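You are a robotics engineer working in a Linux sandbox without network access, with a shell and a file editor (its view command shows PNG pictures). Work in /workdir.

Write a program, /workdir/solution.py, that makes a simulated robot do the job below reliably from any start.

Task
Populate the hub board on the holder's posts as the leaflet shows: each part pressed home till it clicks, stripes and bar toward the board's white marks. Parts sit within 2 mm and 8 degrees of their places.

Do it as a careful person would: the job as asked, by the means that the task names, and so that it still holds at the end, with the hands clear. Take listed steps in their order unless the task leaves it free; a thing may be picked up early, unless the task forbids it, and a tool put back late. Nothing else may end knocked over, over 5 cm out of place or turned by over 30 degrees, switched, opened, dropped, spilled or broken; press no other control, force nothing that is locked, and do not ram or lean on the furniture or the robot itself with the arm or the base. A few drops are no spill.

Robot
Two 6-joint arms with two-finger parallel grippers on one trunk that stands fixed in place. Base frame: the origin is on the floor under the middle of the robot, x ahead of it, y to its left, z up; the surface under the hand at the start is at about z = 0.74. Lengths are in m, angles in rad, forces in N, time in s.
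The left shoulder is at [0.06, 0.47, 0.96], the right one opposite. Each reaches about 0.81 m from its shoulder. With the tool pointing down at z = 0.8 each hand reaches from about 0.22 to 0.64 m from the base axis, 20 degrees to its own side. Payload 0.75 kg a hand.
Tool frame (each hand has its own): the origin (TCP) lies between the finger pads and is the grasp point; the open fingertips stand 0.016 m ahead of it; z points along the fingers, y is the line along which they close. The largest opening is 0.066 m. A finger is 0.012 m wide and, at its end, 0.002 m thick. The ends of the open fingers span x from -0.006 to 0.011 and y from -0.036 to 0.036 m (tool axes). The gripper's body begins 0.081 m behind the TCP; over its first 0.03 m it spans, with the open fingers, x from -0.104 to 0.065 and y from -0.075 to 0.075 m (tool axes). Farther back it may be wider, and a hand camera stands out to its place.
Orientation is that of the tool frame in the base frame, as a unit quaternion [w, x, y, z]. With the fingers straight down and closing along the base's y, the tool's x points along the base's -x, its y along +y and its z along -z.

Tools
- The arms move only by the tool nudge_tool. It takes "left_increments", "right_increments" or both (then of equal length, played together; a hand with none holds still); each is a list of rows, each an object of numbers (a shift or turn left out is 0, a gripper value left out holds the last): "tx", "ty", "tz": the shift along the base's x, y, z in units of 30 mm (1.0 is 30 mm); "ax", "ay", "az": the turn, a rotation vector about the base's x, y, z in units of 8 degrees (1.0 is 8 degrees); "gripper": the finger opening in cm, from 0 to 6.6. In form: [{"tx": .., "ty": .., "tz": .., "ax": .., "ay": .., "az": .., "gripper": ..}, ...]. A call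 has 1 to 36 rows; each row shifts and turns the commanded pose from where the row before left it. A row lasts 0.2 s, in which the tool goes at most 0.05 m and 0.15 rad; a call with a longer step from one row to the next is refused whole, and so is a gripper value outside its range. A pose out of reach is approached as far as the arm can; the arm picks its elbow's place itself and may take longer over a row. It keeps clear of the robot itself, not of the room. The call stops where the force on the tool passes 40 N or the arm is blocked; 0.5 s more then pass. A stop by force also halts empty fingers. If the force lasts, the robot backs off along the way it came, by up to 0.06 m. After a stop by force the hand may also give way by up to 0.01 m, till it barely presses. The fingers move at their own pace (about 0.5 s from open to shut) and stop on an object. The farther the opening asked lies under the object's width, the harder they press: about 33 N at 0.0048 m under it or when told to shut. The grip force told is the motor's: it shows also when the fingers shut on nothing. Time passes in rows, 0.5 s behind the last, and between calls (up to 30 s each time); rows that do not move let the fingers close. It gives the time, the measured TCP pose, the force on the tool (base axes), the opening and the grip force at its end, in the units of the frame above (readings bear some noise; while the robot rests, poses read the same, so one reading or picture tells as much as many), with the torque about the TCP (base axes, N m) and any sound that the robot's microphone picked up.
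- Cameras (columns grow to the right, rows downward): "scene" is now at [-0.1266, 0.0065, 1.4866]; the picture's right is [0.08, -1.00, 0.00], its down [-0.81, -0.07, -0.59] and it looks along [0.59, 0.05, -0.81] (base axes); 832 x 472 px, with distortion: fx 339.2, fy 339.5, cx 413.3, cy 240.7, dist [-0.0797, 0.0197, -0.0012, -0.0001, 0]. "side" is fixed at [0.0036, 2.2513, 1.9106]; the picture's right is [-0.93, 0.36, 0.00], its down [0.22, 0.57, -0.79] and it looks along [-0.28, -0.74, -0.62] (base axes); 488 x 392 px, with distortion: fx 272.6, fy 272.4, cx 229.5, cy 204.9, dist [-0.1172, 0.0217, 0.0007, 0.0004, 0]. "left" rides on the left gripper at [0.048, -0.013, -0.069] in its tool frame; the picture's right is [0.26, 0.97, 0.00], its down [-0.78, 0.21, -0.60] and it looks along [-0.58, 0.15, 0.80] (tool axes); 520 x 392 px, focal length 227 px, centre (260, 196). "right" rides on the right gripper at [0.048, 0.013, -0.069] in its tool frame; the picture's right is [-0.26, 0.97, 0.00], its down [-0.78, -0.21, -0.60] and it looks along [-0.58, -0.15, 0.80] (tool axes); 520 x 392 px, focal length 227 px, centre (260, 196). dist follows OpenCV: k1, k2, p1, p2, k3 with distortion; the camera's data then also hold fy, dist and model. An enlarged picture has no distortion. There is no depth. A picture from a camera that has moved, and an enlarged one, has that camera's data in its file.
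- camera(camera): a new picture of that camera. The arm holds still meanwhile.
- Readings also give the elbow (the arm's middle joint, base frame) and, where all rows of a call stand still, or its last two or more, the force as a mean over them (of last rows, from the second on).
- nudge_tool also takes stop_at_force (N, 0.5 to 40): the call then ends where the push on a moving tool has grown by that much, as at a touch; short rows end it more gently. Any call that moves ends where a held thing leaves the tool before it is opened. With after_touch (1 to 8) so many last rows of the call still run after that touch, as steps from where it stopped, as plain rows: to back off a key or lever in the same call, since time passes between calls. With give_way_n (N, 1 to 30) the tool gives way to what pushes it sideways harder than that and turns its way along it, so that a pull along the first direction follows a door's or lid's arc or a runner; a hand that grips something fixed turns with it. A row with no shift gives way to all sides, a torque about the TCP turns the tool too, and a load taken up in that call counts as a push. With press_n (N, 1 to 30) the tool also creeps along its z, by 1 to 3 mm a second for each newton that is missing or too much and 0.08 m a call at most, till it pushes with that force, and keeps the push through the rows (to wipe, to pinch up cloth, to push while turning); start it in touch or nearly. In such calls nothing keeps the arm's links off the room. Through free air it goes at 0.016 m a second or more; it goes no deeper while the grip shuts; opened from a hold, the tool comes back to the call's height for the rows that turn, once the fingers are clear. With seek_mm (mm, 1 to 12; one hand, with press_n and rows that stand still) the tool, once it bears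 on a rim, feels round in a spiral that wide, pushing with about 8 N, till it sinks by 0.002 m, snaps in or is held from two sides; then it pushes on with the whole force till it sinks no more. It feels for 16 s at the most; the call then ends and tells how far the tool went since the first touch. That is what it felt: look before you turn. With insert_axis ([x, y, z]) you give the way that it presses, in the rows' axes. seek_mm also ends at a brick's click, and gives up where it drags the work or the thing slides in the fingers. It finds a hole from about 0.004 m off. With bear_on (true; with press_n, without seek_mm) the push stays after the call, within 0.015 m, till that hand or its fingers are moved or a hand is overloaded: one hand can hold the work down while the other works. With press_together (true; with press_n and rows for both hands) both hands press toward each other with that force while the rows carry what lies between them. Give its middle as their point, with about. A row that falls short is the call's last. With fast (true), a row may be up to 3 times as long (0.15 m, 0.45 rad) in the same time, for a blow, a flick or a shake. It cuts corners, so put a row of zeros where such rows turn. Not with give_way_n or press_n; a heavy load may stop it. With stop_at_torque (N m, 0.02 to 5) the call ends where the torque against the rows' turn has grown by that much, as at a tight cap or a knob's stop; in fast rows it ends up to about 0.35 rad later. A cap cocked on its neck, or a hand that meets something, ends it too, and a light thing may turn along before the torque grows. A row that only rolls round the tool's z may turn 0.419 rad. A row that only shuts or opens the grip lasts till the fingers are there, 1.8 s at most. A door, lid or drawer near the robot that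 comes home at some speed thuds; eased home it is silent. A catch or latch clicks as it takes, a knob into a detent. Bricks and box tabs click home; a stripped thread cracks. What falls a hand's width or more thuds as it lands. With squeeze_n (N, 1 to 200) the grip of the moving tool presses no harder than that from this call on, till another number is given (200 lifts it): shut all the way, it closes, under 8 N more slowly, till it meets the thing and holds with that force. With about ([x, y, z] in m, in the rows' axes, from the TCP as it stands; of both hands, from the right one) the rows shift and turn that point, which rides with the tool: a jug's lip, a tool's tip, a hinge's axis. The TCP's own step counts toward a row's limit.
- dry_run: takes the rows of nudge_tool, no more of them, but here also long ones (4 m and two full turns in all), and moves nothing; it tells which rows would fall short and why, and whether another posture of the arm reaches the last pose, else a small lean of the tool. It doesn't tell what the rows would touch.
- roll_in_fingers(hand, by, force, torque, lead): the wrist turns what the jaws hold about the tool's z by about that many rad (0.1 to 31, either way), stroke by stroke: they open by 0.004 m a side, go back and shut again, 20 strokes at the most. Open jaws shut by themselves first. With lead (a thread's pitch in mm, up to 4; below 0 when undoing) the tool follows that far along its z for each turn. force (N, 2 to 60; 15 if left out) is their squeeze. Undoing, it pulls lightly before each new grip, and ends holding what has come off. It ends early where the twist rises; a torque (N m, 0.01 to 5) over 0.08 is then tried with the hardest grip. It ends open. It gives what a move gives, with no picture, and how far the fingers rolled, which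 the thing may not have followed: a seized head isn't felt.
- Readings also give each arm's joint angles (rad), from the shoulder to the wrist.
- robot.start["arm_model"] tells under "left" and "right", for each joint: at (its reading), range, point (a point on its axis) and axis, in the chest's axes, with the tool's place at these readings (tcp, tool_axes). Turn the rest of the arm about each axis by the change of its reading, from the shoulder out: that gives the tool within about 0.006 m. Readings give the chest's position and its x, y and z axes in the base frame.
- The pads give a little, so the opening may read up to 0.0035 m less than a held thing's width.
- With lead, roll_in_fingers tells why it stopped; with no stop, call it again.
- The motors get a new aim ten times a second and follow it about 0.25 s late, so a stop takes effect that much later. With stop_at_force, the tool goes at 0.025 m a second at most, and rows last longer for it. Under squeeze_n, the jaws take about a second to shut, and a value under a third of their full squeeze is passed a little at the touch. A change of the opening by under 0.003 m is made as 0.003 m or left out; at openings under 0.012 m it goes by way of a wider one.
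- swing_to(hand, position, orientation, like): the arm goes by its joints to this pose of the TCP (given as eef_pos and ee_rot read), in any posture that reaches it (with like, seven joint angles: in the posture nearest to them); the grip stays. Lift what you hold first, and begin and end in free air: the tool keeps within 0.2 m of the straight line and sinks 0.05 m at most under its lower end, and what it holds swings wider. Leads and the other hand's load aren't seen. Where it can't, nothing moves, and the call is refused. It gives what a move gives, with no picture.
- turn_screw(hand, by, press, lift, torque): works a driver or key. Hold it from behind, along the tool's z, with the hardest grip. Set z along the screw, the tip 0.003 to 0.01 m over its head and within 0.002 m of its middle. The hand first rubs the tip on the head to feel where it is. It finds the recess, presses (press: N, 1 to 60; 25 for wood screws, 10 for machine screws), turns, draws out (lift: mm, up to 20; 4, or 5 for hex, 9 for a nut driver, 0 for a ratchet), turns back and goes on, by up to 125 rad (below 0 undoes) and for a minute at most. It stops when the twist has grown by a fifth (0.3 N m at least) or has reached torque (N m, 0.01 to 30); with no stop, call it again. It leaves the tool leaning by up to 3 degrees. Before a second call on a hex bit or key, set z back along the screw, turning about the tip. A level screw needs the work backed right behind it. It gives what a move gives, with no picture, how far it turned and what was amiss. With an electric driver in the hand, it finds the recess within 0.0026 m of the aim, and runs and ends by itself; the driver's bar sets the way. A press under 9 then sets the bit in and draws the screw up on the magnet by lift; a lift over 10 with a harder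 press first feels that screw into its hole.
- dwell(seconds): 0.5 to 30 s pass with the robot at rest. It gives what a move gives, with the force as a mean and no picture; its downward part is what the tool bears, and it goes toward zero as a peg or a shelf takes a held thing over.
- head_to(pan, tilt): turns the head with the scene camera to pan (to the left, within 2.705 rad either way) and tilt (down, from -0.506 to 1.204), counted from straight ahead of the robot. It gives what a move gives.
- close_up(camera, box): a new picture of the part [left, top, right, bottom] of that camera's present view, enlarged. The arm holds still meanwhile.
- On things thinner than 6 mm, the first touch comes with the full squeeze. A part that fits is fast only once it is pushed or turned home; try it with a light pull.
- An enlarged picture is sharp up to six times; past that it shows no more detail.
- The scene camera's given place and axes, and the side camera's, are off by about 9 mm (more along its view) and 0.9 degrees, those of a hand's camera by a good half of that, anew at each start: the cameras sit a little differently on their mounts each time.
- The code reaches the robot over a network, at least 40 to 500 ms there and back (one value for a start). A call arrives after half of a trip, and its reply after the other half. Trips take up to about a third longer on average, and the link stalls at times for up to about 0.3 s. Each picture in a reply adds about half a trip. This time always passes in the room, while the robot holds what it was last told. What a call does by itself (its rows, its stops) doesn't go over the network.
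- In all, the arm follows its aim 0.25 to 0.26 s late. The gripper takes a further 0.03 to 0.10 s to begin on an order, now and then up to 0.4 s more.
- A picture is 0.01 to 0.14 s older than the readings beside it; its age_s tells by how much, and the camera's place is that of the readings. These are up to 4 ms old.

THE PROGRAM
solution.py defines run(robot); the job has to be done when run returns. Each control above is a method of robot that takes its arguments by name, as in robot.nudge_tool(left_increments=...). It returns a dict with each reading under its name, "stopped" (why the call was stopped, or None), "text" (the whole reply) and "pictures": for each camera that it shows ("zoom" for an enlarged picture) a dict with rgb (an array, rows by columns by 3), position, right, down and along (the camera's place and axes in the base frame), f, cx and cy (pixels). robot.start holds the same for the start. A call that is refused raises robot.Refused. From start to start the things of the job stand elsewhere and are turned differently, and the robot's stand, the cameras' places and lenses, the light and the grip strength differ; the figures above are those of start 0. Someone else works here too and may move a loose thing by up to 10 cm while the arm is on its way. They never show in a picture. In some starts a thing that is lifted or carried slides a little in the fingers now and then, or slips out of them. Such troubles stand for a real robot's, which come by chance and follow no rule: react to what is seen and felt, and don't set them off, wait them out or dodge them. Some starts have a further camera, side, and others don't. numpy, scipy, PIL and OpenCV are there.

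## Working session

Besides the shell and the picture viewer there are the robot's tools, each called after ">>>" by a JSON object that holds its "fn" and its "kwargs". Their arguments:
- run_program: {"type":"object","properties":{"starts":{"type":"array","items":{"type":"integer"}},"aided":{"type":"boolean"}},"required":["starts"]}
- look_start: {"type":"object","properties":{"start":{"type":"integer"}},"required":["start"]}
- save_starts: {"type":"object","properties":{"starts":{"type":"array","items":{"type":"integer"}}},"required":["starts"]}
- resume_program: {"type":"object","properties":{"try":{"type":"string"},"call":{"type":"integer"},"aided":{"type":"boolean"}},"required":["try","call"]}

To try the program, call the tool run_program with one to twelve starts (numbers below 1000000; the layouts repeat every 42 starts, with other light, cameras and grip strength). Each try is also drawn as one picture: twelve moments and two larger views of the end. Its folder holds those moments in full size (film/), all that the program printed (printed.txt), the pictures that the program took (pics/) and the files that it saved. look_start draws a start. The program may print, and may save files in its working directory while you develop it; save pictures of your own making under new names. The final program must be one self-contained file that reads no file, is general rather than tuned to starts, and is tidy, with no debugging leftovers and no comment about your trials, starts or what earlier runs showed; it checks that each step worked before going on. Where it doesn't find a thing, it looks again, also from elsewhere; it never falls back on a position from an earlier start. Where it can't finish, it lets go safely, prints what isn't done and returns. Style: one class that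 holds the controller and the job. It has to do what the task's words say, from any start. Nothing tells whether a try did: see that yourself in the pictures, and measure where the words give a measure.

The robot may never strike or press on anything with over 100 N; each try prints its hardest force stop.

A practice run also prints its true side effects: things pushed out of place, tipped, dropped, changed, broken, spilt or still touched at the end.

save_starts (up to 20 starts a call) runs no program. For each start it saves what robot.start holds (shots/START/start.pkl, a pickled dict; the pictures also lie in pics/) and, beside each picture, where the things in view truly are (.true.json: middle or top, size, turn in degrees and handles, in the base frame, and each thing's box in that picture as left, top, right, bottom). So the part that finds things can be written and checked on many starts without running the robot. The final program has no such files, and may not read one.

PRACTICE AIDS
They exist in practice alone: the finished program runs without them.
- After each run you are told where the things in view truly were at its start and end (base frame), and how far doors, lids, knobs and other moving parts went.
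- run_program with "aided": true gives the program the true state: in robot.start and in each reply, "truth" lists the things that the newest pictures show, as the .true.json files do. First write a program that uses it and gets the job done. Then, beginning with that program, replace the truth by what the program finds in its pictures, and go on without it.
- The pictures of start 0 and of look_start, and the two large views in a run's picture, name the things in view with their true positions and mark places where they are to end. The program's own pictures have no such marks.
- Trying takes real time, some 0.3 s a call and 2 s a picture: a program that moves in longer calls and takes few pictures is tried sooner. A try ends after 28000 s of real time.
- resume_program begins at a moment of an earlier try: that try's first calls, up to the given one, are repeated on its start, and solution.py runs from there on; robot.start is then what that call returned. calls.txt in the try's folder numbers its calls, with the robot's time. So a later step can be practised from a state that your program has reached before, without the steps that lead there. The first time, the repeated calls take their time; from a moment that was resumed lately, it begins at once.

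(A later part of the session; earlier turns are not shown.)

```bash
cd /workdir; cat src/f_find*
```

```text
    # ------------------------------------------------------------ finding the parts

    def missing(self):
        """The kinds of the parts that are neither on the board, nor in a hand, nor known to lie about."""
        known = self.loose + [arm.part for arm in self.arms.values() if arm.part is not None]
        return Counter(seat[0] for seat in SEATS if seat not in self.filled) - Counter(part.kind for part in known)

    def spots(self, picture, plane, odd, faintest):
        """Places on the table, each with its strength, where a picture's map on a plane has its peaks."""
        row, column = np.nonzero((odd == cv2.dilate(odd, np.ones((15, 15)))) & (odd > faintest))
        points = apply(plane, np.c_[column - odd.shape[1] / 2, row - odd.shape[0] / 2, 0 * row])
        pixels, eye = project(picture, points), picture.camera[:3, 3]
        for _ in range(2):
            points = on_plane(picture, pixels, height_at(self.ground, points)[:, None] + 4)
        depth, board = apply(inverse(self.plates['mat']), points)[:, 1], self.plates['board']
        on_board = np.abs(apply(inverse(board), on_plane(picture, pixels, board[2, 3])))
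        posts = np.vstack([apply(self.plates['holder'], POSTS + z * EZ) for z in (0, 12)]), np.full(8, 11)
        rays = np.linspace(points, eye + .2 * (points - eye), 80, axis=1), np.zeros(80)
        hiding = [posts] + [arm_balls(hand, self.arms[hand].q) for hand in HANDS if not picture.screens]
        keep = ((depth > SURVEY_ROWS[0]) & (depth < SURVEY_ROWS[1]) & ~behind_screens(picture.screens, eye, points, -6)
                & ((on_board[:, :2] > np.array(BOARD_SIZE) / 2 + 3).any(1) | bool(picture.screens))
                & np.all([gap_between(rays, balls) > 0 for balls in hiding]
                         + [~within(outline[:, :2], points[:, :2], 8) for outline in self.clutter], 0))
        ledge = np.ptp(height_at(self.ground, points[:, None] + 7 * direction(np.arange(8) * np.pi / 4)), axis=1) > 1
        strength = odd[row, column] - .08 * ledge - .08 * (depth > LEAFLET_FOOT)
        return [Record(point=points[i], strength=strength[i]) for i in np.flatnonzero(keep & (strength > faintest))]

    def rested(self, kind, T):
        """The pose of a loose part, set level and on the ground where it nearly is."""
        tilt = levelling(kind, T)
        if norm(tilt) < .06:
            T = about(turn(tilt), middle_of(kind, T)) @ T
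        points = apply(T, hull_points(kind))
        clearance = (points[:, 2] - height_at(self.ground, points)).min()
        return shift(-clearance * EZ * (-1.8 < clearance < 3)) @ T

    def busiest(self, views, point):
        """The spot near a point where the views show the most edges."""
        offsets = np.stack(grid(*[np.arange(-16, 17, 2)] * 2, [0]), -1)
        points = np.c_[(point + offsets)[:, :2], height_at(self.ground, point + offsets) + 4]
        busy = np.min([busyness(view, points) for view in views], 0) * (1 - (norm(offsets) / 32) ** 2)
        return Record(point=points[busy.argmax()], strength=busy.max() / 200)

    def examine(self, point, kinds):
        """The part of one of these kinds that lies at a point, or None; and a spot beside it that may be another."""
        pictures = [self.look(point, 58)]
        pictures.append(self.look(point, 58, pictures))
        views = fresh_views(pictures, point, self.standing())
        part, spot = identify(views, point, kinds, False), self.busiest(views, point)
        if part.share < .56 and (part.share > .38 or spot.strength > .12):
            point = middle_of(part.kind, part.pose) if part.share > .47 else spot.point
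            pictures.append(self.look(point, 54, pictures))
            closer = identify(fresh_views(pictures, point, self.standing()), point, kinds, True)
            part = max(part, closer, key=lambda fit: fit.score)
        if part.share < .5:
            return None, None
        part.pose, part.just_laid = self.rested(part.kind, part.pose), False
        return part, self.busiest(fresh_views(pictures, point, self.standing() + [(part.kind, part.pose)]), point)

    def examine_spots(self, spots, wanted):
        """Examine spots, the likeliest first, for as long as parts of the wanted kinds are missing."""
        last = self.plates['mat'][:3, 3]
        while self.missing().keys() & wanted:
            known = np.reshape([middle_of(*part) for part in self.standing()], (-1, 3))
            spots = [spot for spot in spots if (norm(known - spot.point) > 12).all()]
            if not spots:
                return
            blanks = np.reshape(self.blanks, (-1, 3))
            spots.sort(key=lambda spot: min(spot.strength, .25) - norm(spot.point - last) / 8000
                       - .15 * (norm(blanks - spot.point) < 8).sum())
            last = spots.pop().point
            part, beside = self.examine(last, list(PARTS))
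            if part and self.missing()[part.kind] and (norm(known - middle_of(part.kind, part.pose)) > 7).all():
                self.loose.append(part)
                self.map_room()
                spots += [beside] if beside.strength > .14 else []
            else:
                self.blanks.append(last)

    def survey(self, wanted=(), faintest=.12):
        """Look from the head: first at what has changed since the last time, then for missing parts of the wanted kinds."""
        picture, plane = self.overview(), self.plates['mat'] @ shift(4 * EZ)
        change = changed_spots(self.last_survey or picture, picture, plane, SURVEY_SIZE)
        self.last_survey, self.clutter = picture, find_clutter(picture, self.plates['mat'], (1100, 440))
        loose, self.loose = self.loose, []
        for part in loose:
            point = middle_of(part.kind, part.pose)
            u, v, _ = apply(inverse(plane), on_plane(picture, project(picture, [point]), plane[2, 3])[0])
            cell = [[v + SURVEY_SIZE[1] / 2], [u + SURVEY_SIZE[0] / 2]]
            if part.just_laid or map_coordinates(change, cell, order=1) < .09:
                self.loose.append(part)
            else:
                self.losses.append((part.kind, point))
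            part.just_laid = False
        self.map_room()
        if self.missing():
            odd = odd_spots(picture, plane, SURVEY_SIZE)
            self.examine_spots(self.spots(picture, plane, np.minimum(odd, 2 * change - .08), .06), set(PARTS))
            self.examine_spots(self.spots(picture, plane, odd, faintest), wanted)
        while self.losses:
            kind, point = self.losses.pop()
            self.comb([point], {kind})
        return True

    def comb(self, points, wanted):
        """Look with the hands round some points of the table for missing parts of the wanted kinds."""
        for point in points:
            if self.missing().keys() & wanted:
                place = pose(self.plates['mat'][:3, :3], np.r_[point[:2], height_at(self.ground, point) + 4])
                picture = self.look(place[:3, 3], 170, distances=(210, 250), elevations=(1., 1.3))
                self.examine_spots(self.spots(picture, place, odd_spots(picture, place, (170, 170)), .12), wanted)

    def search_for(self, kind):
        """The loose parts of a kind; where none is known, the whole table is searched, ever more closely."""
        def known():
            return [part for part in self.loose if part.kind == kind]
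        self.survey()
        if not known():
            self.survey({kind}, .07)
        if not known():
            self.combings += 1
            if self.combings > 3:
                raise TimeoutError(f'a {kind} is nowhere to be found')
            v, u = grid((35, 165, -135, -50), np.arange(-330, 331, 110))
            self.comb(apply(self.plates['mat'], np.c_[u, v, 0 * u]), {kind})
        return known()

    # ------------------------------------------------------------ the board

    def find_plate(self, name, colour, size):
        """Look from the head for a plate that is not where it was."""
        corners = find_corners(self.overview(), colour, size, self.plates[name])
        if corners is not None:
            self.plates[name] = plate_pose(corners)
            self.map_room()

    def sight_holder(self):
        pictures = []
        for _ in range(4):
            holder = self.plates['holder']
            pictures.append(self.look(holder[:3, 3], 210, pictures[-1:], (220, 260), (1., 1.3)))
            fit = track(holder_model(), holder, [view_of(pictures[-1], holder[:3, 3], 115, .01)], 14,
                        doubt([.001, .001, .05], [8, 8, .1]))
            if fit.share > .5:
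                self.plates['holder'] = frame(EZ, fit.pose[:3, 0], np.r_[fit.pose[:2, 3], HOLDER_TOP])
                return self.plates['holder']
            self.find_plate('holder', 'black', HOLDER_SIZE)
        raise RuntimeError('the holder is not in sight')

    def sight_board(self, board):
        """The pose of the empty board, from its holes; None if it is not near the given pose."""
        pictures, marks = [], apply(board, HOLES['board'][::6] + 2 * EZ)
        for _ in range(2):
            pictures.append(self.look(board[:3, 3], 160, pictures, (180, 230), marks=marks))
            found = find_holes(pictures[-1], HOLES['board'], board)
            if found:
                return pictures[-1].camera @ inverse(found.camera)
        return None

    def board_home(self):
        return self.plates['holder'] @ shift((BOARD_ON_POSTS - HOLDER_TOP) * EZ)

    def mount_board(self):
        """Take the next step toward having the board on the posts; true once it is seen to sit there."""
        if self.carrier():
            self.lower_board(self.carrier())
            return False
        board = self.sight_board(self.plates['board'])
        if board is None:
            self.find_plate('board', 'yellow', BOARD_SIZE)
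            return False
        self.plates['board'] = board
        self.map_room()
        self.sight_holder()
        if norm(apply(board, POSTS) - apply(self.board_home(), POSTS)).max() > 2.6:
            self.take_board(board)
            return False
        self.plates['board'] = frame(EZ, board[:3, 0], np.r_[board[:2, 3], BOARD_ON_POSTS])
        self.map_room()
        return True

    def take_board(self, board):
        """Lift the board by its headers, for the posts or else for a place on the risers that both hands reach."""
        between = self.plates['board on risers'] @ shift([20, -28, 0])
        goals = [(self.board_home(), 0)] + [(between, 3.5)] * bool(norm(between[:3, 3] - board[:3, 3]) > 15)
        self.map_room('headers')
        choices = [(hand, goal, self.rate(hand, self.rate(hand, with_cost(board_holds(), price), goal), board))
                   for hand, (goal, price) in product(HANDS, goals)]
        self.map_room()
        hand, goal, holds = min(choices, key=lambda choice: choice[2].cost.min(initial=np.inf))
        if not len(holds.cost):
            raise RuntimeError('the board is out of reach')
        best, headers = subset(holds, self.cheapest(holds.cost)[0]), apply(board, np.r_[CHIP_SEAT, 0])
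        self.travel(hand, self.solve(hand, shift(35 * EZ) @ best.tool), 34)
        fit = track(board_model(), board, [view_of(self.picture(hand, headers, 80), headers, 40, .02)], 5,
                    doubt([.002, .002, .02], [3, 3, .2]))
        if fit.share < .25:
            raise RuntimeError('the board is not where it was')
        self.close_on(hand, fit.pose @ inverse(best.hold), best.width, best.travel, -14 * EZ)
        self.arms[hand].part = Record(kind='board', hold=inverse(self.tool(hand)) @ fit.pose, goal=goal, known=True)
        self.withdraw(hand, 28 * EZ)

    def lower_board(self, hand):
        """Carry the board over its goal, line it up while the other hand watches, and let it down."""
        part, home = self.arms[hand].part, self.arms[hand].part.goal
        self.follow(hand, [self.straight(hand, self.tool(hand), shift(26 * EZ) @ home @ inverse(part.hold))], 15.)
        self.plates['board'] = hover = shift(12 * EZ) @ home
        self.map_room()
        for _ in range(4):
            self.settle(hand, hover @ inverse(part.hold), -10 * EZ, 1.5)
            expected = self.tool(hand) @ part.hold
            board = self.sight_board(expected)
            if board is not None:
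                part.hold = inverse(self.tool(hand)) @ board
                if norm(apply(board, POSTS) - apply(expected, POSTS)).max() < 1.6:
                    break
        self.settle(hand, shift(7.5 * EZ) @ home @ inverse(part.hold), -8 * EZ, .8, 11)
        self.come_in(hand, shift(-1.5 * EZ) @ home @ inverse(part.hold), -9 * EZ, 0)
        self.plates['board'] = home
        self.let_go(hand, 9)
        self.withdraw(hand, 35 * EZ)
        self.park(hand)

    # ------------------------------------------------------------ gripping

    def carrier(self):
        """The hand that holds something, if any."""
        return next((hand for hand in HANDS if self.arms[hand].part is not None), None)

    def close_on(self, hand, T, width, travel, way, rough=False, squeeze=FIRM):
        """Bring the fingers round a thing of some width, along a way, and shut them on it."""
        arm = self.arms[hand]
        self.follow(hand, [self.straight(hand, self.tool(hand), shift(-1.6 * way) @ T)], 12., width + travel)
        self.settle(hand, shift(-way) @ T, .6 * way, 1.3)
        if not (self.settle(hand, T, way, .9, 5 if rough else 11) or rough):
            self.withdraw(hand, -3 * way)
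            raise RuntimeError(f'the {hand} hand does not get to its place')
        arm.squeeze = squeeze
        self.grip(hand, 0)
        if arm.gap < 1.5 or not (rough or -2.2 < arm.gap + 1 - width < (1.3 if squeeze == FIRM else 2.2)):
            self.let_go(hand, max(width + travel - arm.gap, 4))
            self.withdraw(hand, -3 * way)
            raise RuntimeError(f'the {hand} fingers missed')

    def let_go(self, hand, travel):
        arm = self.arms[hand]
        arm.part = None
        self.grip(hand, arm.gap + 1 + travel)
        arm.squeeze = FIRM

    def abandon(self, hand, travel):
        """Let go of a part that is not home; it counts as lost until it is found again."""
        part = self.arms[hand].part
        self.losses.append((part.kind, middle_of(part.kind, self.tool(hand) @ part.hold)))
        self.let_go(hand, travel)

    def draw_apart(self, hand):
        """Draw an open hand back from the part that the other one holds, or else the part out of its fingers."""
        way = -STANDOFF * self.tool(hand)[:3, 2]
        own, other = (self.in_free_air(h, shift([w]) @ self.tool(h))[1][0] for h, w in ((hand, way), (OTHER[hand], -way)))
        self.withdraw(*((OTHER[hand], -way) if other + 3 < own else (hand, way)))
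```

```bash
cd /workdir; sed -n 232,320p src/g_parts*
```

```text
            raise RuntimeError(f'the fingers get no hold of a {part.kind}')
        self.losses.pop()
        if in_foam:
            self.work_loose(hand)
        self.withdraw(hand, (24 if in_foam else 38) * EZ)
        if in_holes:
            arm.squeeze = squeeze
            self.grip(hand, 0)

    def work_loose(self, hand):
        """Draw the held part out of the foam by a pull too light to lift the mat, with ever wider twists while it sticks."""
        arm, start = self.arms[hand], self.tool(hand)
        foot = arm.part.hold[:3, 3]
        for swing in (0, 0, .1, .2, .3, .3, .4, .4, .5, .5, .5):
            twists = spin(EZ, swing * np.sin(np.linspace(0, 2 * np.pi, 17)))
            tools = pose((twists @ start)[:, :3, :3], apply(self.tool(hand), foot)) @ shift(-foot)
            q = self.solve(hand, tools)
            clear = ((strain(hand, q) < np.inf) & (np.abs(q - q[0]).max(1) < 1)
                     & (headroom(self.reliefs[3], tools, BODY_SKIN) > 0))
            pull = LIGHT_PULL * jacobian(hand, arm.q + arm.calibration[:6], foot)[2] / STIFFNESS
            self.follow(hand, [[arm.q, q[0] + pull]] + [q[clear] + pull] * bool(swing and clear.sum() > 3), 6., learning=0)
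            if apply(self.tool(hand), foot)[2] > apply(start, foot)[2] + 13:
                return
        self.abandon(hand, 6)
        raise RuntimeError('a part does not come out of the foam')

    def plan_rest(self, hand, attitudes):
        """A few ways for a hand to let its part go at each of the open places, in any of these attitudes."""
        part, plans, drops = self.arms[hand].part, [], np.repeat((.5, 2.5, 6.), len(attitudes))
        lowest = apply(attitudes, hull_points(part.kind))[..., 2].min(1)
        for place in self.free_places():
            T = shift(place - middle_of(part.kind, attitudes) * [1, 1, 0] - np.outer(lowest, EZ)) @ attitudes
            T = np.tile(T, (3, 1, 1))
            holds = with_cost(subset(one_hold(part.kind, part.hold), np.zeros(len(T), int)), drops, pose=T)
            holds = self.rate(hand, holds, shift(np.outer(drops, EZ)) @ T)
            plans += [subset(holds, i) for i in self.cheapest(holds.cost, 6, 4.)]
        return plans

    def put_down(self, hand):
        """Lay the held part at an open place, turned so that it is easy to bring to its seat from there."""
        part = self.arms[hand].part
        if part.known is None:
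            self.fit_hold(hand, self.views_of_hold(hand))
        seat = max((seat for seat in self.open_seats() + SEATS if seat[0] == part.kind),
                   key=lambda seat: seat not in self.filled)
        attitudes, takers = resting_attitudes(part.kind), self.takers(seat)
        stable = np.abs(attitudes[:, 2, 2]) > .5 if part.kind == 'chip' else attitudes[:, 2, 2] < .5
        plans = self.plan_rest(hand, attitudes[stable])
        plans = plans or self.plan_rest(hand, pose(Rotation.random(2000, self.random).as_matrix()))
        if not plans:
            raise RuntimeError(f'there is no room to put a {part.kind} down')
        plan = min(plans, key=lambda plan: plan.cost + self.plan_pick(Record(kind=part.kind, pose=plan.pose), seat, takers,
                                                                      2 * RELAY_COST).cost)
        self.travel(hand, self.solve(hand, shift(30 * EZ) @ plan.tool))
        self.settle(hand, shift(7 * EZ) @ plan.tool, -8 * EZ, 1.5)
        self.come_in(hand, plan.tool, -8 * EZ)
        self.abandon(hand, plan.travel)
        self.withdraw(hand, 35 * EZ)
        found, _ = self.examine(middle_of(part.kind, plan.pose), [part.kind])
        if found:
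            found.just_laid = True
            self.losses.pop()
            self.loose.append(found)
            self.map_room()

    def hand_over(self, giver, meeting):
        """Let the other hand take the held part by a hold that suits its seat."""
        taker, part, offer = OTHER[giver], self.arms[giver].part, meeting.offer
        self.make_room(giver, meeting.q, 50)
        self.travel(giver, meeting.q)
        self.grip(giver, 0)
        goal = self.tool(giver) @ part.hold @ inverse(offer.hold)
        self.travel(taker, self.solve(taker, goal @ shift(-STANDOFF * EZ)), offer.width + 16)
        self.follow(taker, [self.straight(taker, self.tool(taker), goal @ shift(-28 * EZ))], 12.)
        self.grip(taker, offer.width + 16)
        picture = self.picture(taker, middle_of(part.kind, self.tool(giver) @ part.hold), 46)
        seen_from = picture.camera
        part.known = self.fit_hold(giver, self.views_of_hold(giver, picture))
        T = self.tool(giver) @ part.hold
        takers = subset(meeting.takers, norm(twist(inverse(goal) @ T @ inverse(meeting.takers.hold))) < .45)
        cost = takers.cost + crossing_cost(part.hold, self.arms[giver].gap + 1, takers)
        cost += 3 * norm(twist(inverse(goal) @ T @ inverse(takers.hold)))
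        cost += strain(taker, self.solve(taker, T @ inverse(takers.hold)))
        if not part.known or cost.min(initial=np.inf) == np.inf:
            self.withdraw(taker, -40 * goal[:3, 2])
            raise RuntimeError(f'a {part.kind} cannot be handed over as it is held')
        offer, T = subset(takers, cost.argmin()), seen_from @ inverse(picture.camera) @ T
        goal = T @ inverse(offer.hold)
        self.close_on(taker, goal, offer.width, 7, 11 * goal[:3, 2])
```

```bash
cd /workdir; cat src/e_job*
```

```text
# ---------------------------------------------------------------- the job

PARK = {hand: backward(hand, frame(-EZ, -EX, [280, 370 * SIDE[hand], 960])) for hand in HANDS}
WAIT = {hand: backward(hand, frame(-EZ, -EX, [400, 300 * SIDE[hand], 850])) for hand in HANDS}
ROW_KEYS, ROW_UNITS = ('tx', 'ty', 'tz', 'ax', 'ay', 'az'), np.repeat([30, np.radians(8)], 3)
LEAST_STEP = np.array([2, 5, 3, 3, 3, 3]) * 1e-3
PLATE_TOPS = {'left foam': FOAM_TOP, 'right foam': FOAM_TOP, 'board on risers': BOARD_ON_RISERS}
PLATE_SIZES = {'mat': MAT_SIZE, 'left foam': FOAM_SIZE, 'right foam': FOAM_SIZE, 'holder': HOLDER_SIZE, 'board': BOARD_SIZE}
KIT_PLACES = {name: shift([*FOAM_PLACE.get(name, BOARD_START), top - MAT_TOP]) for name, top in PLATE_TOPS.items()}
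SURVEY_SIZE, SURVEY_ROWS, LEAFLET_FOOT = (860, 480), (-200, 215), 190
HANDOVER_COST, RELAY_COST = 3., 10.
STANDOFF, TAP_DEPTH = 60., 4.5
GENTLE, FIRM, LIGHT_PULL = 5., 200., 11.
TIME_ALLOWED = 12000.


def doubt(turns, shifts, axes=np.eye(4)):
    """A covariance from the spreads of the turns about, and the shifts along, some axes."""
    R = np.kron(np.eye(2), axes[:3, :3])
    return R * np.r_[turns * np.ones(3), shifts * np.ones(3)] ** 2 @ R.T


class HubAssembler:
    """Controls both arms and does the job. A step that goes wrong raises RuntimeError and is tried anew."""

    def __init__(self, robot):
        self.robot, self.random = robot, np.random.default_rng(1)
        self.arms = {hand: Record(calibration=np.zeros(18), fingers=np.eye(4), skews=[], part=None, squeeze=FIRM)
                     for hand in HANDS}
        self.plates, self.loose, self.clutter, self.blanks, self.losses, self.filled = {}, [], [], [], [], ()
        self.balance = {camera: white_balance(data['rgb']) for camera, data in robot.start['pictures'].items()}
        self.margin, self.snaps, self.setbacks, self.combings = 30, 0, 0, 0
        self.head_camera, self.last_survey, self.deadline = None, None, robot.start['t'] + TIME_ALLOWED
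        self.read(robot.start)
        for hand in HANDS:
            self.forget_command(hand)
        self.map_room()

    # ------------------------------------------------------------ readings and kinematics

    def read(self, reply):
        self.reply = reply
        self.snaps += 'snap' in str(reply.get('heard'))
        for hand, arm in self.arms.items():
            rotation = Rotation.from_quat(np.roll(reply[f'{hand}_ee_rot'], -1)).as_matrix()
            T = pose(rotation, 1000 * np.array(reply[f'{hand}_eef_pos']))
            arm.q = sharpen(hand, np.delete(reply[f'{hand}_joint angles'], 2), 3e-4, T, 6e-4)
            arm.gap, arm.force = 1000 * reply[f'{hand}_finger_gap'], np.array(reply[f'{hand}_force'])
            arm.pinching = reply[f'{hand}_grip_force'] > 1

    def tool(self, hand, q=None):
        """The true pose of the tool."""
        arm = self.arms[hand]
        offsets, stand, _ = corrections(hand, arm.calibration)
        return stand @ forward(hand, (arm.q if q is None else q) + offsets) @ arm.fingers

    def solve(self, hand, T):
        """The joint readings at which the tool truly has this pose."""
        arm = self.arms[hand]
        offsets, stand, _ = corrections(hand, arm.calibration)
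        return backward(hand, inverse(stand) @ T @ inverse(arm.fingers)) - offsets

    def mount(self, hand):
        arm = self.arms[hand]
        return inverse(arm.fingers) @ corrections(hand, arm.calibration)[2]

    def apart(self, hand, q, other_q=None, first=0):
        """The distance from the other arm at these joint angles."""
        other_q = self.arms[OTHER[hand]].q if other_q is None else other_q
        return gap_between(*(arm_balls(h, joints + self.arms[h].calibration[:6], first)
                             for h, joints in ((hand, q), (OTHER[hand], other_q))))

    # ------------------------------------------------------------ motion

    def forget_command(self, hand):
        arm = self.arms[hand]
        arm.aim, arm.command, arm.bias = arm.q, commanded(hand, arm.q)[:3, 3], ORIGIN

    def send(self, hand, aims=(), gap=None, rest=0):
        """Command an arm through these joint angles, then let some rows pass."""
        arm = self.arms[hand]
        aims = np.vstack([arm.aim, *aims])
        T = shift(arm.bias) @ commanded(hand, aims)
        T[0, :3, 3] = arm.command
        rows = []
        for step in np.c_[np.diff(T[:, :3, 3], axis=0), twist(T[1:] @ inverse(T[:-1]))]:
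            count = 1 + int(max(norm(step[:3]) / 49, norm(step[3:]) / .147))
            rows += [dict(zip(ROW_KEYS, (step / count / ROW_UNITS).tolist())) for _ in range(count)]
        rows += [{} for _ in range(rest)]
        if gap is not None:
            rows[0]['gripper'] = float(np.clip(gap, 0, 66)) / 10
        for first in range(0, len(rows), 36):
            self.read(self.robot.nudge_tool(**{f'{hand}_increments': rows[first:first + 36]}, squeeze_n=arm.squeeze))
            if self.reply['stopped'] or 'out of reach' in self.reply['text']:
                self.forget_command(hand)
                raise RuntimeError(f"the {hand} arm fell short: {self.reply['stopped'] or 'out of reach'}")
        arm.aim, arm.command = aims[-1], T[-1, :3, 3]

    def follow(self, hand, legs, pace=36., gap=None, learning=1.):
        """Move along paths of joint angles, aiming beyond each joint by what its friction holds it back.

        A move that ends in free air teaches the arm's bias.
        """
        arm = self.arms[hand]
        q, slack, aims = arm.q, np.clip(arm.aim - arm.q, -SLACK, SLACK), []
        for step in np.vstack([eased(hand, np.array(leg), pace) for leg in legs]):
            q, slack = step, np.clip(slack + 12 * (step - q), -SLACK, SLACK)
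            aims.append(q + slack)
        self.send(hand, aims, gap)
        if learning:
            miss = forward(hand, q)[:3, 3] - forward(hand, arm.q)[:3, 3]
            gain = learning * np.interp(norm(miss), (1.2, 3.5, 8, 20), (.4, .8, .8, .3))
            arm.aim, arm.bias = arm.q + slack, arm.bias + gain * miss

    def straight(self, hand, start, end):
        """Joint angles along the straight way of the fingertips between two poses."""
        t = np.linspace(0, 1, 9)[:, None]
        a, b = apply(start, TIP), apply(end, TIP)
        return self.solve(hand, shift(t * (b - a)) @ about(turn(t * twist(end @ inverse(start))), a) @ start)

    def withdraw(self, hand, way):
        """Leave a tight place along a straight way, slowly at first."""
        T = self.tool(hand)
        poses = [T, shift(5 * unit(way)) @ T, shift(way) @ T]
        self.follow(hand, [self.straight(hand, a, b) for a, b in zip(poses, poses[1:])], 9.)

    def come_in(self, hand, T, way, learning=1.):
        """Back off and come in to a pose along a way, so that friction acts on each joint as it did before."""
        q, back = self.solve(hand, shift([ORIGIN, -way]) @ T)
        back = q - np.where(q < back, -1, 1) * np.maximum(np.abs(q - back), LEAST_STEP)
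        self.follow(hand, [[self.arms[hand].q, back], [back, q]], 6., learning=learning)

    def settle(self, hand, T, way, tolerance, tries=5):
        """Come in to a pose until the fingertips are there within the tolerance; true if they get there.

        A bump teaches nothing about the arm's bias, and the second one ends the attempt.
        """
        arm, bumps = self.arms[hand], 0
        for attempt in range(tries):
            bias = arm.bias
            self.come_in(hand, T, way, 1. if attempt < 2 else .55)
            miss = apply(T, TIP) - apply(self.tool(hand), TIP)
            if norm(miss * [1, 1, 1.4]) < tolerance * (1 + .12 * attempt):
                return True
            if miss @ unit(way) > 2.5 and arm.force @ unit(way) < -10:
                arm.bias, bumps = bias, bumps + 1
                if bumps == 2:
                    break
        return False

    def grip(self, hand, gap):
        """Move the fingers, with the arm's pull against its own friction taken off."""
        arm = self.arms[hand]
        rest = 3 if arm.squeeze == FIRM else 6
        try:
            self.send(hand, [arm.q], gap, rest)
        except RuntimeError:        # a part that passes from one hand to the other stops the call
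            self.send(hand, [arm.q], gap, rest)

    def lowest(self, hand, q):
        return apply(self.tool(hand, q), OUTLINE)[..., 2].min(-1) - self.margin

    def route(self, hand, start, goal):
        """Legs that lead up, across and down to the goal, clear of the room and of the other arm; or None."""
        up, down = (self.straight(hand, T, shift(max(SAFE_HEIGHT - self.lowest(hand, q), 0) * EZ) @ T)
                    for q, T in ((start, self.tool(hand, start)), (goal, self.tool(hand, goal))))
        up[0], down[0] = start, goal
        t = np.linspace(0, 1, 41)
        for hump in (0, 60, 140):
            swing = np.linspace(up[-1], down[-1], len(t))
            for _ in range(5):
                lack = np.maximum(SAFE_HEIGHT + hump * np.sin(np.pi * t) - self.lowest(hand, swing),
                                  np.minimum(130 * np.sin(np.pi * t), 30) - over_platform(hand, swing))
                swing[1:-1, 1] -= np.maximum(lack[1:-1], 0) / 550
            legs = [up, swing, down[::-1]]
            if (self.apart(hand, np.vstack(legs)).min() >= min(8 + self.margin, self.apart(hand, start) - 2)
                    and headroom(self.reliefs[12], self.tool(hand, swing[3:-3]), BODY_SKIN).min() > 0):
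                return [leg for leg in legs if np.abs(leg[-1] - leg[0]).max() > 1e-3] or [swing]
        return None

    def in_free_air(self, hand, tools):
        """Joint angles for these poses of the tool, and their strain, which is infinite close to the table."""
        q = self.solve(hand, tools)
        cost = strain(hand, q)
        live = cost < np.inf
        cost[live] += np.where(headroom(self.reliefs[12], tools[live], np.vstack([BODY_SKIN, OUTLINE])) > 8, 0, np.inf)
        return q, cost

    def way_out(self, hand):
        """A short straight leg that takes a hand well away from the other arm."""
        T = self.tool(hand)
        ends = shift(70 * direction(*grid(np.arange(12) * np.pi / 6, (0., .5, 1., 1.4)))) @ T
        legs = np.array([self.straight(hand, T, end) for end in ends])
        room = self.apart(hand, legs)
        return legs[np.argmin(np.minimum(self.in_free_air(hand, ends)[1], 99) - room[:, -1] / 10 - room.min(1))]

    def berth(self, hand):
        """Where a hand stands aside: an empty one out of the head's sight, a loaded one low over the table."""
        return (PARK if self.arms[hand].part is None else WAIT)[hand]

    def way_to(self, hand, goal):
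        """A route to the goal, if need be away from the other arm first, or by way of the berth; or None."""
        start, berth, out = self.arms[hand].q, self.berth(hand), self.way_out(hand)
        for legs, stops in (([], [start, goal]), ([out], [out[-1], goal]), ([], [start, berth, goal]),
                            ([out], [out[-1], berth, goal])):
            routes = [self.route(hand, a, b) for a, b in zip(stops, stops[1:])]
            if all(routes):
                return sum(routes, legs)
        return None

    def travel(self, hand, goal, gap=None):
        """Go to these joint angles; the other arm, if empty, is parked when it is in the way."""
        legs = self.route(hand, self.arms[hand].q, goal)
        if legs is None:
            if self.arms[OTHER[hand]].part is None:
                self.park(OTHER[hand])
            legs = self.way_to(hand, goal)
        if legs is None:
            raise RuntimeError(f'no way for the {hand} arm')
        self.follow(hand, legs, gap=gap)

    def park(self, hand):
        berth = self.berth(hand)
        if np.abs(self.arms[hand].q - berth).max() > .1:
            out = self.way_out(hand)
            self.follow(hand, self.way_to(hand, berth) or [out, [out[-1], berth]])

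    def park_both(self):
        for hand in sorted(HANDS, key=lambda hand: -SIDE[hand] * self.tool(hand)[1, 3]):
            self.park(hand)

    # ------------------------------------------------------------ the room

    def standing(self, without=None):
        """The kinds and poses of the parts that lie about or sit on the board."""
        return ([(part.kind, part.pose) for part in self.loose if part is not without]
                + [(seat[0], self.plates['board'] @ seat_pose(seat)) for seat in self.filled])

    def map_room(self, without=None):
        """Draw the ground, and reliefs with margins of some mm, from all that is known to be on the table."""
        ground = np.full(RELIEF_SIZE, TABLE, np.float32)
        for name, size in PLATE_SIZES.items():
            if name in self.plates:
                raise_relief(ground, footprint(self.plates[name], size), self.plates[name][2, 3])
        relief, things = ground.copy(), [(points, TABLE + 70) for points in self.clutter]
        if 'mat' in self.plates:
            mat = self.plates['mat']
            foot = max([LEAFLET_FOOT] + [apply(inverse(mat) @ part.pose, hull_points(part.kind))[:, 1].max() + 14
                                         for part in self.loose])
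            things += [(footprint(mat @ shift([0, foot + 100 + step, 0]), (520, 200)), 790 + 2.5 * step)
                       for step in range(0, 130, 20)]
            things += [(footprint(mat @ shift([*place, 0]), RISER_SIZE), BOARD_ON_RISERS - 1) for place in RISER_PLACES]
        if 'board' in self.plates:
            board = self.plates['board']
            things += [(footprint(self.plates['holder'] @ shift(post), (5, 5)), BOARD_ON_POSTS + 4) for post in POSTS]
            things += [(footprint(board @ shift([x, y, 0]), (2 * a, 2 * b)), board[2, 3] + top)
                       for x, y, _, top, a, b in board_model().solids if without != 'headers']
        for kind, T in self.standing(without):
            points = apply(T, hull_points(kind))
            things.append((points, points[:, 2].max() + 1.5))
        for points, height in things:
            raise_relief(relief, points, height)
        self.ground, self.reliefs = ground, {margin: widened(relief, margin) for margin in (0, 1, 2, 3, 12)}

    def rate(self, hand, holds, T, clearance=TIP_CLEARANCE):
        """The holds that a hand can have of a thing at the poses T, with their costs and the fingers' travel."""
        tools = T @ inverse(holds.hold)
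        holds = with_cost(holds, strain(hand, self.solve(hand, tools)) + 1.5 * (1 + tools[:, 2, 2]), tool=tools)
        cost, travel = np.full(len(holds.cost), np.inf), np.zeros(len(holds.cost))
        for width in np.unique(holds.width):
            live = np.flatnonzero(holds.width == width)
            for opening, margin, price in FINGER_ROOM:
                room = headroom(self.reliefs[margin], holds.tool[live], finger_skin(width - 1, opening + 1)) - clearance
                live, room = live[room > 0], room[room > 0]
                cost[live], travel[live] = price + np.maximum(1 - room / 1.3, 0), opening
        holds = with_cost(holds, cost, travel=travel)
        room = headroom(self.reliefs[12], holds.tool, BODY_SKIN)
        return with_cost(holds, np.where(room > 2, 2.5 * np.maximum(1 - room / 20, 0) ** 2, np.inf))

    def cheapest(self, cost, count=1, variety=0.):
        """Indices of the lowest costs; chance has a say for variety, and more so after setbacks."""
        order = np.argsort(cost + self.random.random(len(cost)) * (variety + .7 * min(self.setbacks, 5)))[:count]
        return order[cost[order] < np.inf]

    # ------------------------------------------------------------ pictures

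    def picture(self, camera, point=None, span=None):
        """A picture, enlarged so that it spans some mm round a point if one is given.

        A hand camera's place, less its steady skew against the readings, sharpens the arm's joint angles.
        """
        if self.reply['t'] > self.deadline:
            raise TimeoutError('the time is up')
        if point is None:
            data = self.robot.camera(camera=camera)['pictures'][camera]
        else:
            lens = self.head if camera == 'scene' else self.lens(camera)
            extent = span * lens.K[0, 0] / max(apply(inverse(lens.camera), point)[2], 1) / lens.size[1]
            half = lens.size / 2 * np.clip(extent, 1 / 6, 1)
            centre = np.clip(project(lens, point), half, lens.size - half)
            data = self.robot.close_up(camera=camera, box=np.r_[centre - half, centre + half].tolist())['pictures']['zoom']
        picture = Record(
            rgb=cv2.transform(data['rgb'], self.balance[camera]), size=np.array(data['rgb'].shape[1::-1]), screens=[],
            K=np.array([[data['f'], 0, data['cx'] - .5], [0, data['f'], data['cy'] - .5], [0, 0, 1]]),
            camera=frame(data['along'], data['right'], 1000 * np.array(data['position'])))
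        if camera in HANDS:
            arm, seen = self.arms[camera], picture.camera @ inverse(CAMERA[camera])
            arm.skews.append(seen[:3, 3] - forward(camera, arm.q)[:3, 3])
            arm.q = picture.q = sharpen(camera, arm.q, 2e-3, shift(-np.median(arm.skews, 0)) @ seen, 1e-4)
            picture.camera, picture.screens = self.lens(camera).camera, self.screens(HANDS)
        return picture

    def lens(self, hand):
        return Record(camera=self.tool(hand) @ self.mount(hand), size=PICTURE,
                      K=np.array([[FOCAL, 0, PICTURE[0] / 2], [0, FOCAL, PICTURE[1] / 2], [0, 0, 1]]))

    def screens(self, hands):
        return [solid for hand in hands for solid in placed(self.tool(hand), finger_solids(self.arms[hand].gap))]

    def vantages(self, hand, point, distances, elevations):
        """Joint angles and camera places, the present ones if they do, from which a hand sees a point."""
        azimuth, elevation, distance, roll = grid(np.arange(24) * np.pi / 12, elevations, distances,
                                                  np.arange(8) * np.pi / 4)
        way = direction(azimuth, elevation)
        eyes = point + distance[:, None] * way
        cameras = frame(-way, direction(azimuth + np.pi / 2), eyes) @ spin(EZ, roll) @ spin(EX, -.4)
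        tools = cameras @ inverse(self.mount(hand))
        q = self.solve(hand, tools)
        keep = np.flatnonzero(strain(hand, q) < 2)
        keep = keep[(headroom(self.reliefs[12], tools[keep], OUTLINE) > 8) & (self.lowest(hand, q[keep]) > SAFE_HEIGHT - 25)]
        q, eyes, lens = q[keep], eyes[keep], self.lens(hand)
        way = lens.camera[:3, 3] - point
        if ((np.abs(project(lens, point) - (260, 90)) < (150, 45)).all() and way @ lens.camera[:3, 2] < 0
                and .7 * min(distances) < norm(way) < 1.15 * max(distances) and unit(way)[2] > np.sin(min(elevations))):
            q, eyes = np.vstack([q, self.arms[hand].q]), np.vstack([eyes, point + way])
        return q, eyes

    def effort(self, hand, q):
        travel = np.abs((q - self.arms[hand].q) * [2, 2, 2, 1, 1, 1]).max(1)
        return .5 * travel + .4 * (travel > 0) + strain(hand, q)

    def blocked(self, eyes, points):
        """Whether things on the table hide each of the points from each eye."""
        rays = unit(eyes[:, None] - points)[:, :, None] * np.arange(12, 70, 2.)[:, None] + points[:, None]
        return (rays[..., 2] < height_at(self.reliefs[0], rays) - 1.5).any(-1)

    def look(self, point, span, earlier=(), distances=(140, 200), elevations=(.75, 1., 1.3), marks=None):
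        """A picture of a point by the handiest empty hand, from another side than the earlier pictures.

        The marks are places that should not be hidden. What the other hand holds is not looked at edge on.
        """
        choices, marks = [], point + 2 * np.eye(3) if marks is None else marks
        for hand in HANDS:
            if self.arms[hand].part is None:
                q, eyes = self.vantages(hand, point, distances, elevations)
                hidden, crowded = self.blocked(eyes, marks), self.apart(hand, q) < 15
                cost = self.effort(hand, q) + norm(eyes - point) / 150 + 2 * crowded
                if self.arms[OTHER[hand]].part is not None:
                    screens = self.screens([OTHER[hand]]) + placed(self.tool(OTHER[hand]), BODY_SOLIDS)
                    hidden |= np.transpose([behind_screens(screens, mark, eyes, -.5) for mark in marks])
                    cost += 2.5 * np.maximum(1 - np.abs(unit(eyes - point) @ self.tool(OTHER[hand])[:3, 1]) / .3, 0)
                    cost[crowded] = np.inf
                for picture in earlier:
                    cost += 12 * np.maximum(unit(eyes - point) @ unit(picture.camera[:3, 3] - point) - .68, 0)
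                cost += 6 * hidden.mean(1)
                choices += [(cost[i], hand, q[i]) for i in self.cheapest(cost, 12)]
        for _, hand, q in sorted(choices, key=lambda choice: choice[0]):
            arm, other = self.arms[hand], self.arms[OTHER[hand]]
            if np.any(q != arm.q) or arm.gap < 60:
                if other.part is not None and self.way_to(hand, q) is None:
                    continue
                self.travel(hand, q, 66)
            ray = np.linspace(self.lens(hand).camera[:3, 3], point, 12), np.linspace(0, 12, 12)
            if other.part is None and gap_between(arm_balls(OTHER[hand], other.q), ray) < 0:
                self.park(OTHER[hand])
            return self.picture(hand, point, span)
        raise RuntimeError('a place cannot be looked at')

    def overview(self):
        """An enlarged picture of the table from the head, with both hands out of the way.

        The mat's corners tell at first where the head's camera is, and from then on whether the kit has been shifted.
        """
        self.park_both()
        picture, mat = self.picture('scene', self.focus, 490), self.plates['mat']
        picture.camera = picture.camera if self.head_camera is None else self.head_camera
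        seen, expected = find_corners(picture, 'mat', MAT_SIZE, mat), footprint(mat, MAT_SIZE)
        if self.head_camera is None:
            if seen is None:
                raise RuntimeError('the mat is not in sight')
            self.head_camera = picture.camera = camera_by_corners(picture, seen, expected)
        elif seen is not None and np.median(norm(seen - expected)) > 3:
            self.plates = {name: plate_pose(seen) @ np.linalg.inv(mat) @ T for name, T in self.plates.items()}
        return picture

    # ------------------------------------------------------------ calibration

    def calibrate(self):
        """Find the kit, and the errors of both arms and their cameras."""
        self.plates, self.margin, sights = {}, 30, []
        self.park_both()
        self.read(self.robot.head_to(pan=(0., .2, -.2)[self.setbacks % 3], tilt=.85))
        self.head, table = self.picture('scene'), shift([450, 0, MAT_TOP]) @ spin(EZ, -np.pi / 2)
        corners = find_corners(self.picture('scene', table[:3, 3], 560 + 60 * self.setbacks), 'mat', MAT_SIZE, table)
        if corners is None:
            raise RuntimeError('the mat is not in sight')
        self.focus, self.plates['mat'] = corners.mean(0), plate_pose(corners)
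        self.plates.update({name: self.plates['mat'] @ place for name, place in KIT_PLACES.items()})
        self.map_room()
        for hand in HANDS:
            self.sight_plates(hand, sights)
            self.park(hand)
            self.fit_fingers(hand)
        seen = {sight.name for sight in sights}
        mat = np.mean([self.plates[name] @ inverse(KIT_PLACES[name]) for name in seen & FOAM_PLACE.keys() or seen], 0)
        self.plates['mat'] = frame(EZ, mat[:3, 0], np.r_[mat[:2, 3], MAT_TOP])
        self.plates.update({name: self.plates['mat'] @ KIT_PLACES[name] for name in KIT_PLACES.keys() - seen})
        self.plates['holder'] = self.plates['mat'] @ shift([*HOLDER_PLACE, HOLDER_TOP - MAT_TOP])
        self.plates['board'], self.margin = self.plates['board on risers'], 0
        self.map_room()
        return True

    def sight_information(self, hand, q, point):
        """What a sight of a plate at this point tells about the calibration, for each of these postures."""
        steps = np.vstack([np.zeros(18), np.diag(CALIBRATION_SPREAD) / 100])
        seen = inverse(camera_pose(hand, q[:, None], self.arms[hand].calibration + steps)) @ shift(point)
        J = 100 * np.concatenate([(seen[:, 1:, :3, 3] - seen[:, :1, :3, 3]) / .3,
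                                  twist(inverse(seen[:, :1]) @ seen[:, 1:]) / .003], -1)
        return J @ J.transpose(0, 2, 1)

    def sight_plates(self, hand, sights, count=12):
        """Look at the plates' holes from the postures that tell most about the arm's errors."""
        known, misses, agreeing = np.eye(18), dict.fromkeys(PLATE_TOPS, 0), False
        while sum(sight.hand == hand for sight in sights) < count:
            if sum(misses.values()) > count:
                raise RuntimeError(f'the {hand} camera does not make out the holes')
            choices, used = [], np.reshape([sight.q for sight in sights if sight.hand == hand], (-1, 6))
            for name in PLATE_TOPS:
                point = self.plates[name][:3, 3]
                q = self.vantages(hand, point, (170, 230), (.7, 1., 1.35))[0][:-1:3]
                q = q[(cdist(q, used) > .4).all(1)]
                if len(q):
                    information = self.sight_information(hand, q, point)
                    gain = np.linalg.slogdet(known + information)[1] - .8 * self.effort(hand, q) - 3 * misses[name]
                    choices.append((gain.max(), name, q[gain.argmax()], information[gain.argmax()]))
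            _, name, q, information = max(choices, key=lambda choice: choice[0])
            self.travel(hand, q, 66)
            picture = self.picture(hand, self.plates[name][:3, 3], 150)
            found = find_holes(picture, HOLES[name], self.plates[name])
            if found:
                sights.append(Record(hand=hand, name=name, q=picture.q, seen=inverse(found.camera) @ shift(found.centre),
                                     centre=found.centre))
                known, agreeing = known + information, self.fit_calibration(sights)
            else:
                known, misses[name] = known + information / 50, misses[name] + 1
        if not agreeing:
            raise RuntimeError(f'the sights of the {hand} camera do not agree')

    def fit_calibration(self, sights):
        """Fit both arms' errors and the plates' places to all sights; true if they agree."""
        names = list(PLATE_TOPS)
        rough = self.plates['mat'] @ np.array(list(KIT_PLACES.values()))
        spread = np.r_[CALIBRATION_SPREAD, CALIBRATION_SPREAD, np.tile([25, 25, .2, .05], len(names))]

        def plates(x):
            x = x[36:].reshape(-1, 4)
            return rough @ shift(x[:, :3]) @ spin(EZ, x[:, 3])

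        def misfit(scaled):
            x, errors = scaled * spread, [scaled / 3]
            for i, hand in enumerate(HANDS):
                own = [sight for sight in sights if sight.hand == hand]
                if own:
                    seen = camera_pose(hand, np.array([s.q for s in own]), x[18 * i:18 * i + 18]) @ [s.seen for s in own]
                    D = inverse(plates(x)[[names.index(s.name) for s in own]] @ shift([s.centre for s in own])) @ seen
                    errors += [D[:, :3, 3].ravel() / .9, twist(D).ravel() / .009]
            return np.concatenate(errors)

        start = least_squares(misfit, np.zeros(len(spread)), ftol=1e-3, max_nfev=15).x
        fit = least_squares(misfit, start, loss='soft_l1', ftol=1e-4, max_nfev=20)
        x = fit.x * spread
        self.plates.update(zip(names, plates(x)))
        for i, hand in enumerate(HANDS):
            self.arms[hand].calibration = x[18 * i:18 * i + 18]
        return np.quantile(np.abs(fit.fun), .9) < 1.3

    def fit_fingers(self, hand):
        """Find where exactly a hand's camera sees its own fingertips."""
        arm = self.arms[hand]
        for gap in (24, 12):
            self.grip(hand, gap)
            picture = self.picture(hand, apply(self.tool(hand), TIP), 34)
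            picture.screens, T = self.screens([hand]), self.tool(hand)
            view, model = view_of(picture, apply(T, TIP), 22, .02), finger_model(arm.gap)
            fit = refine(model, T[None], [view], doubt=doubt(.003, [.6, .6, .03], view.camera))[0]
            if fit.share > .3:
                arm.fingers = arm.fingers @ inverse(T) @ fit.pose
```

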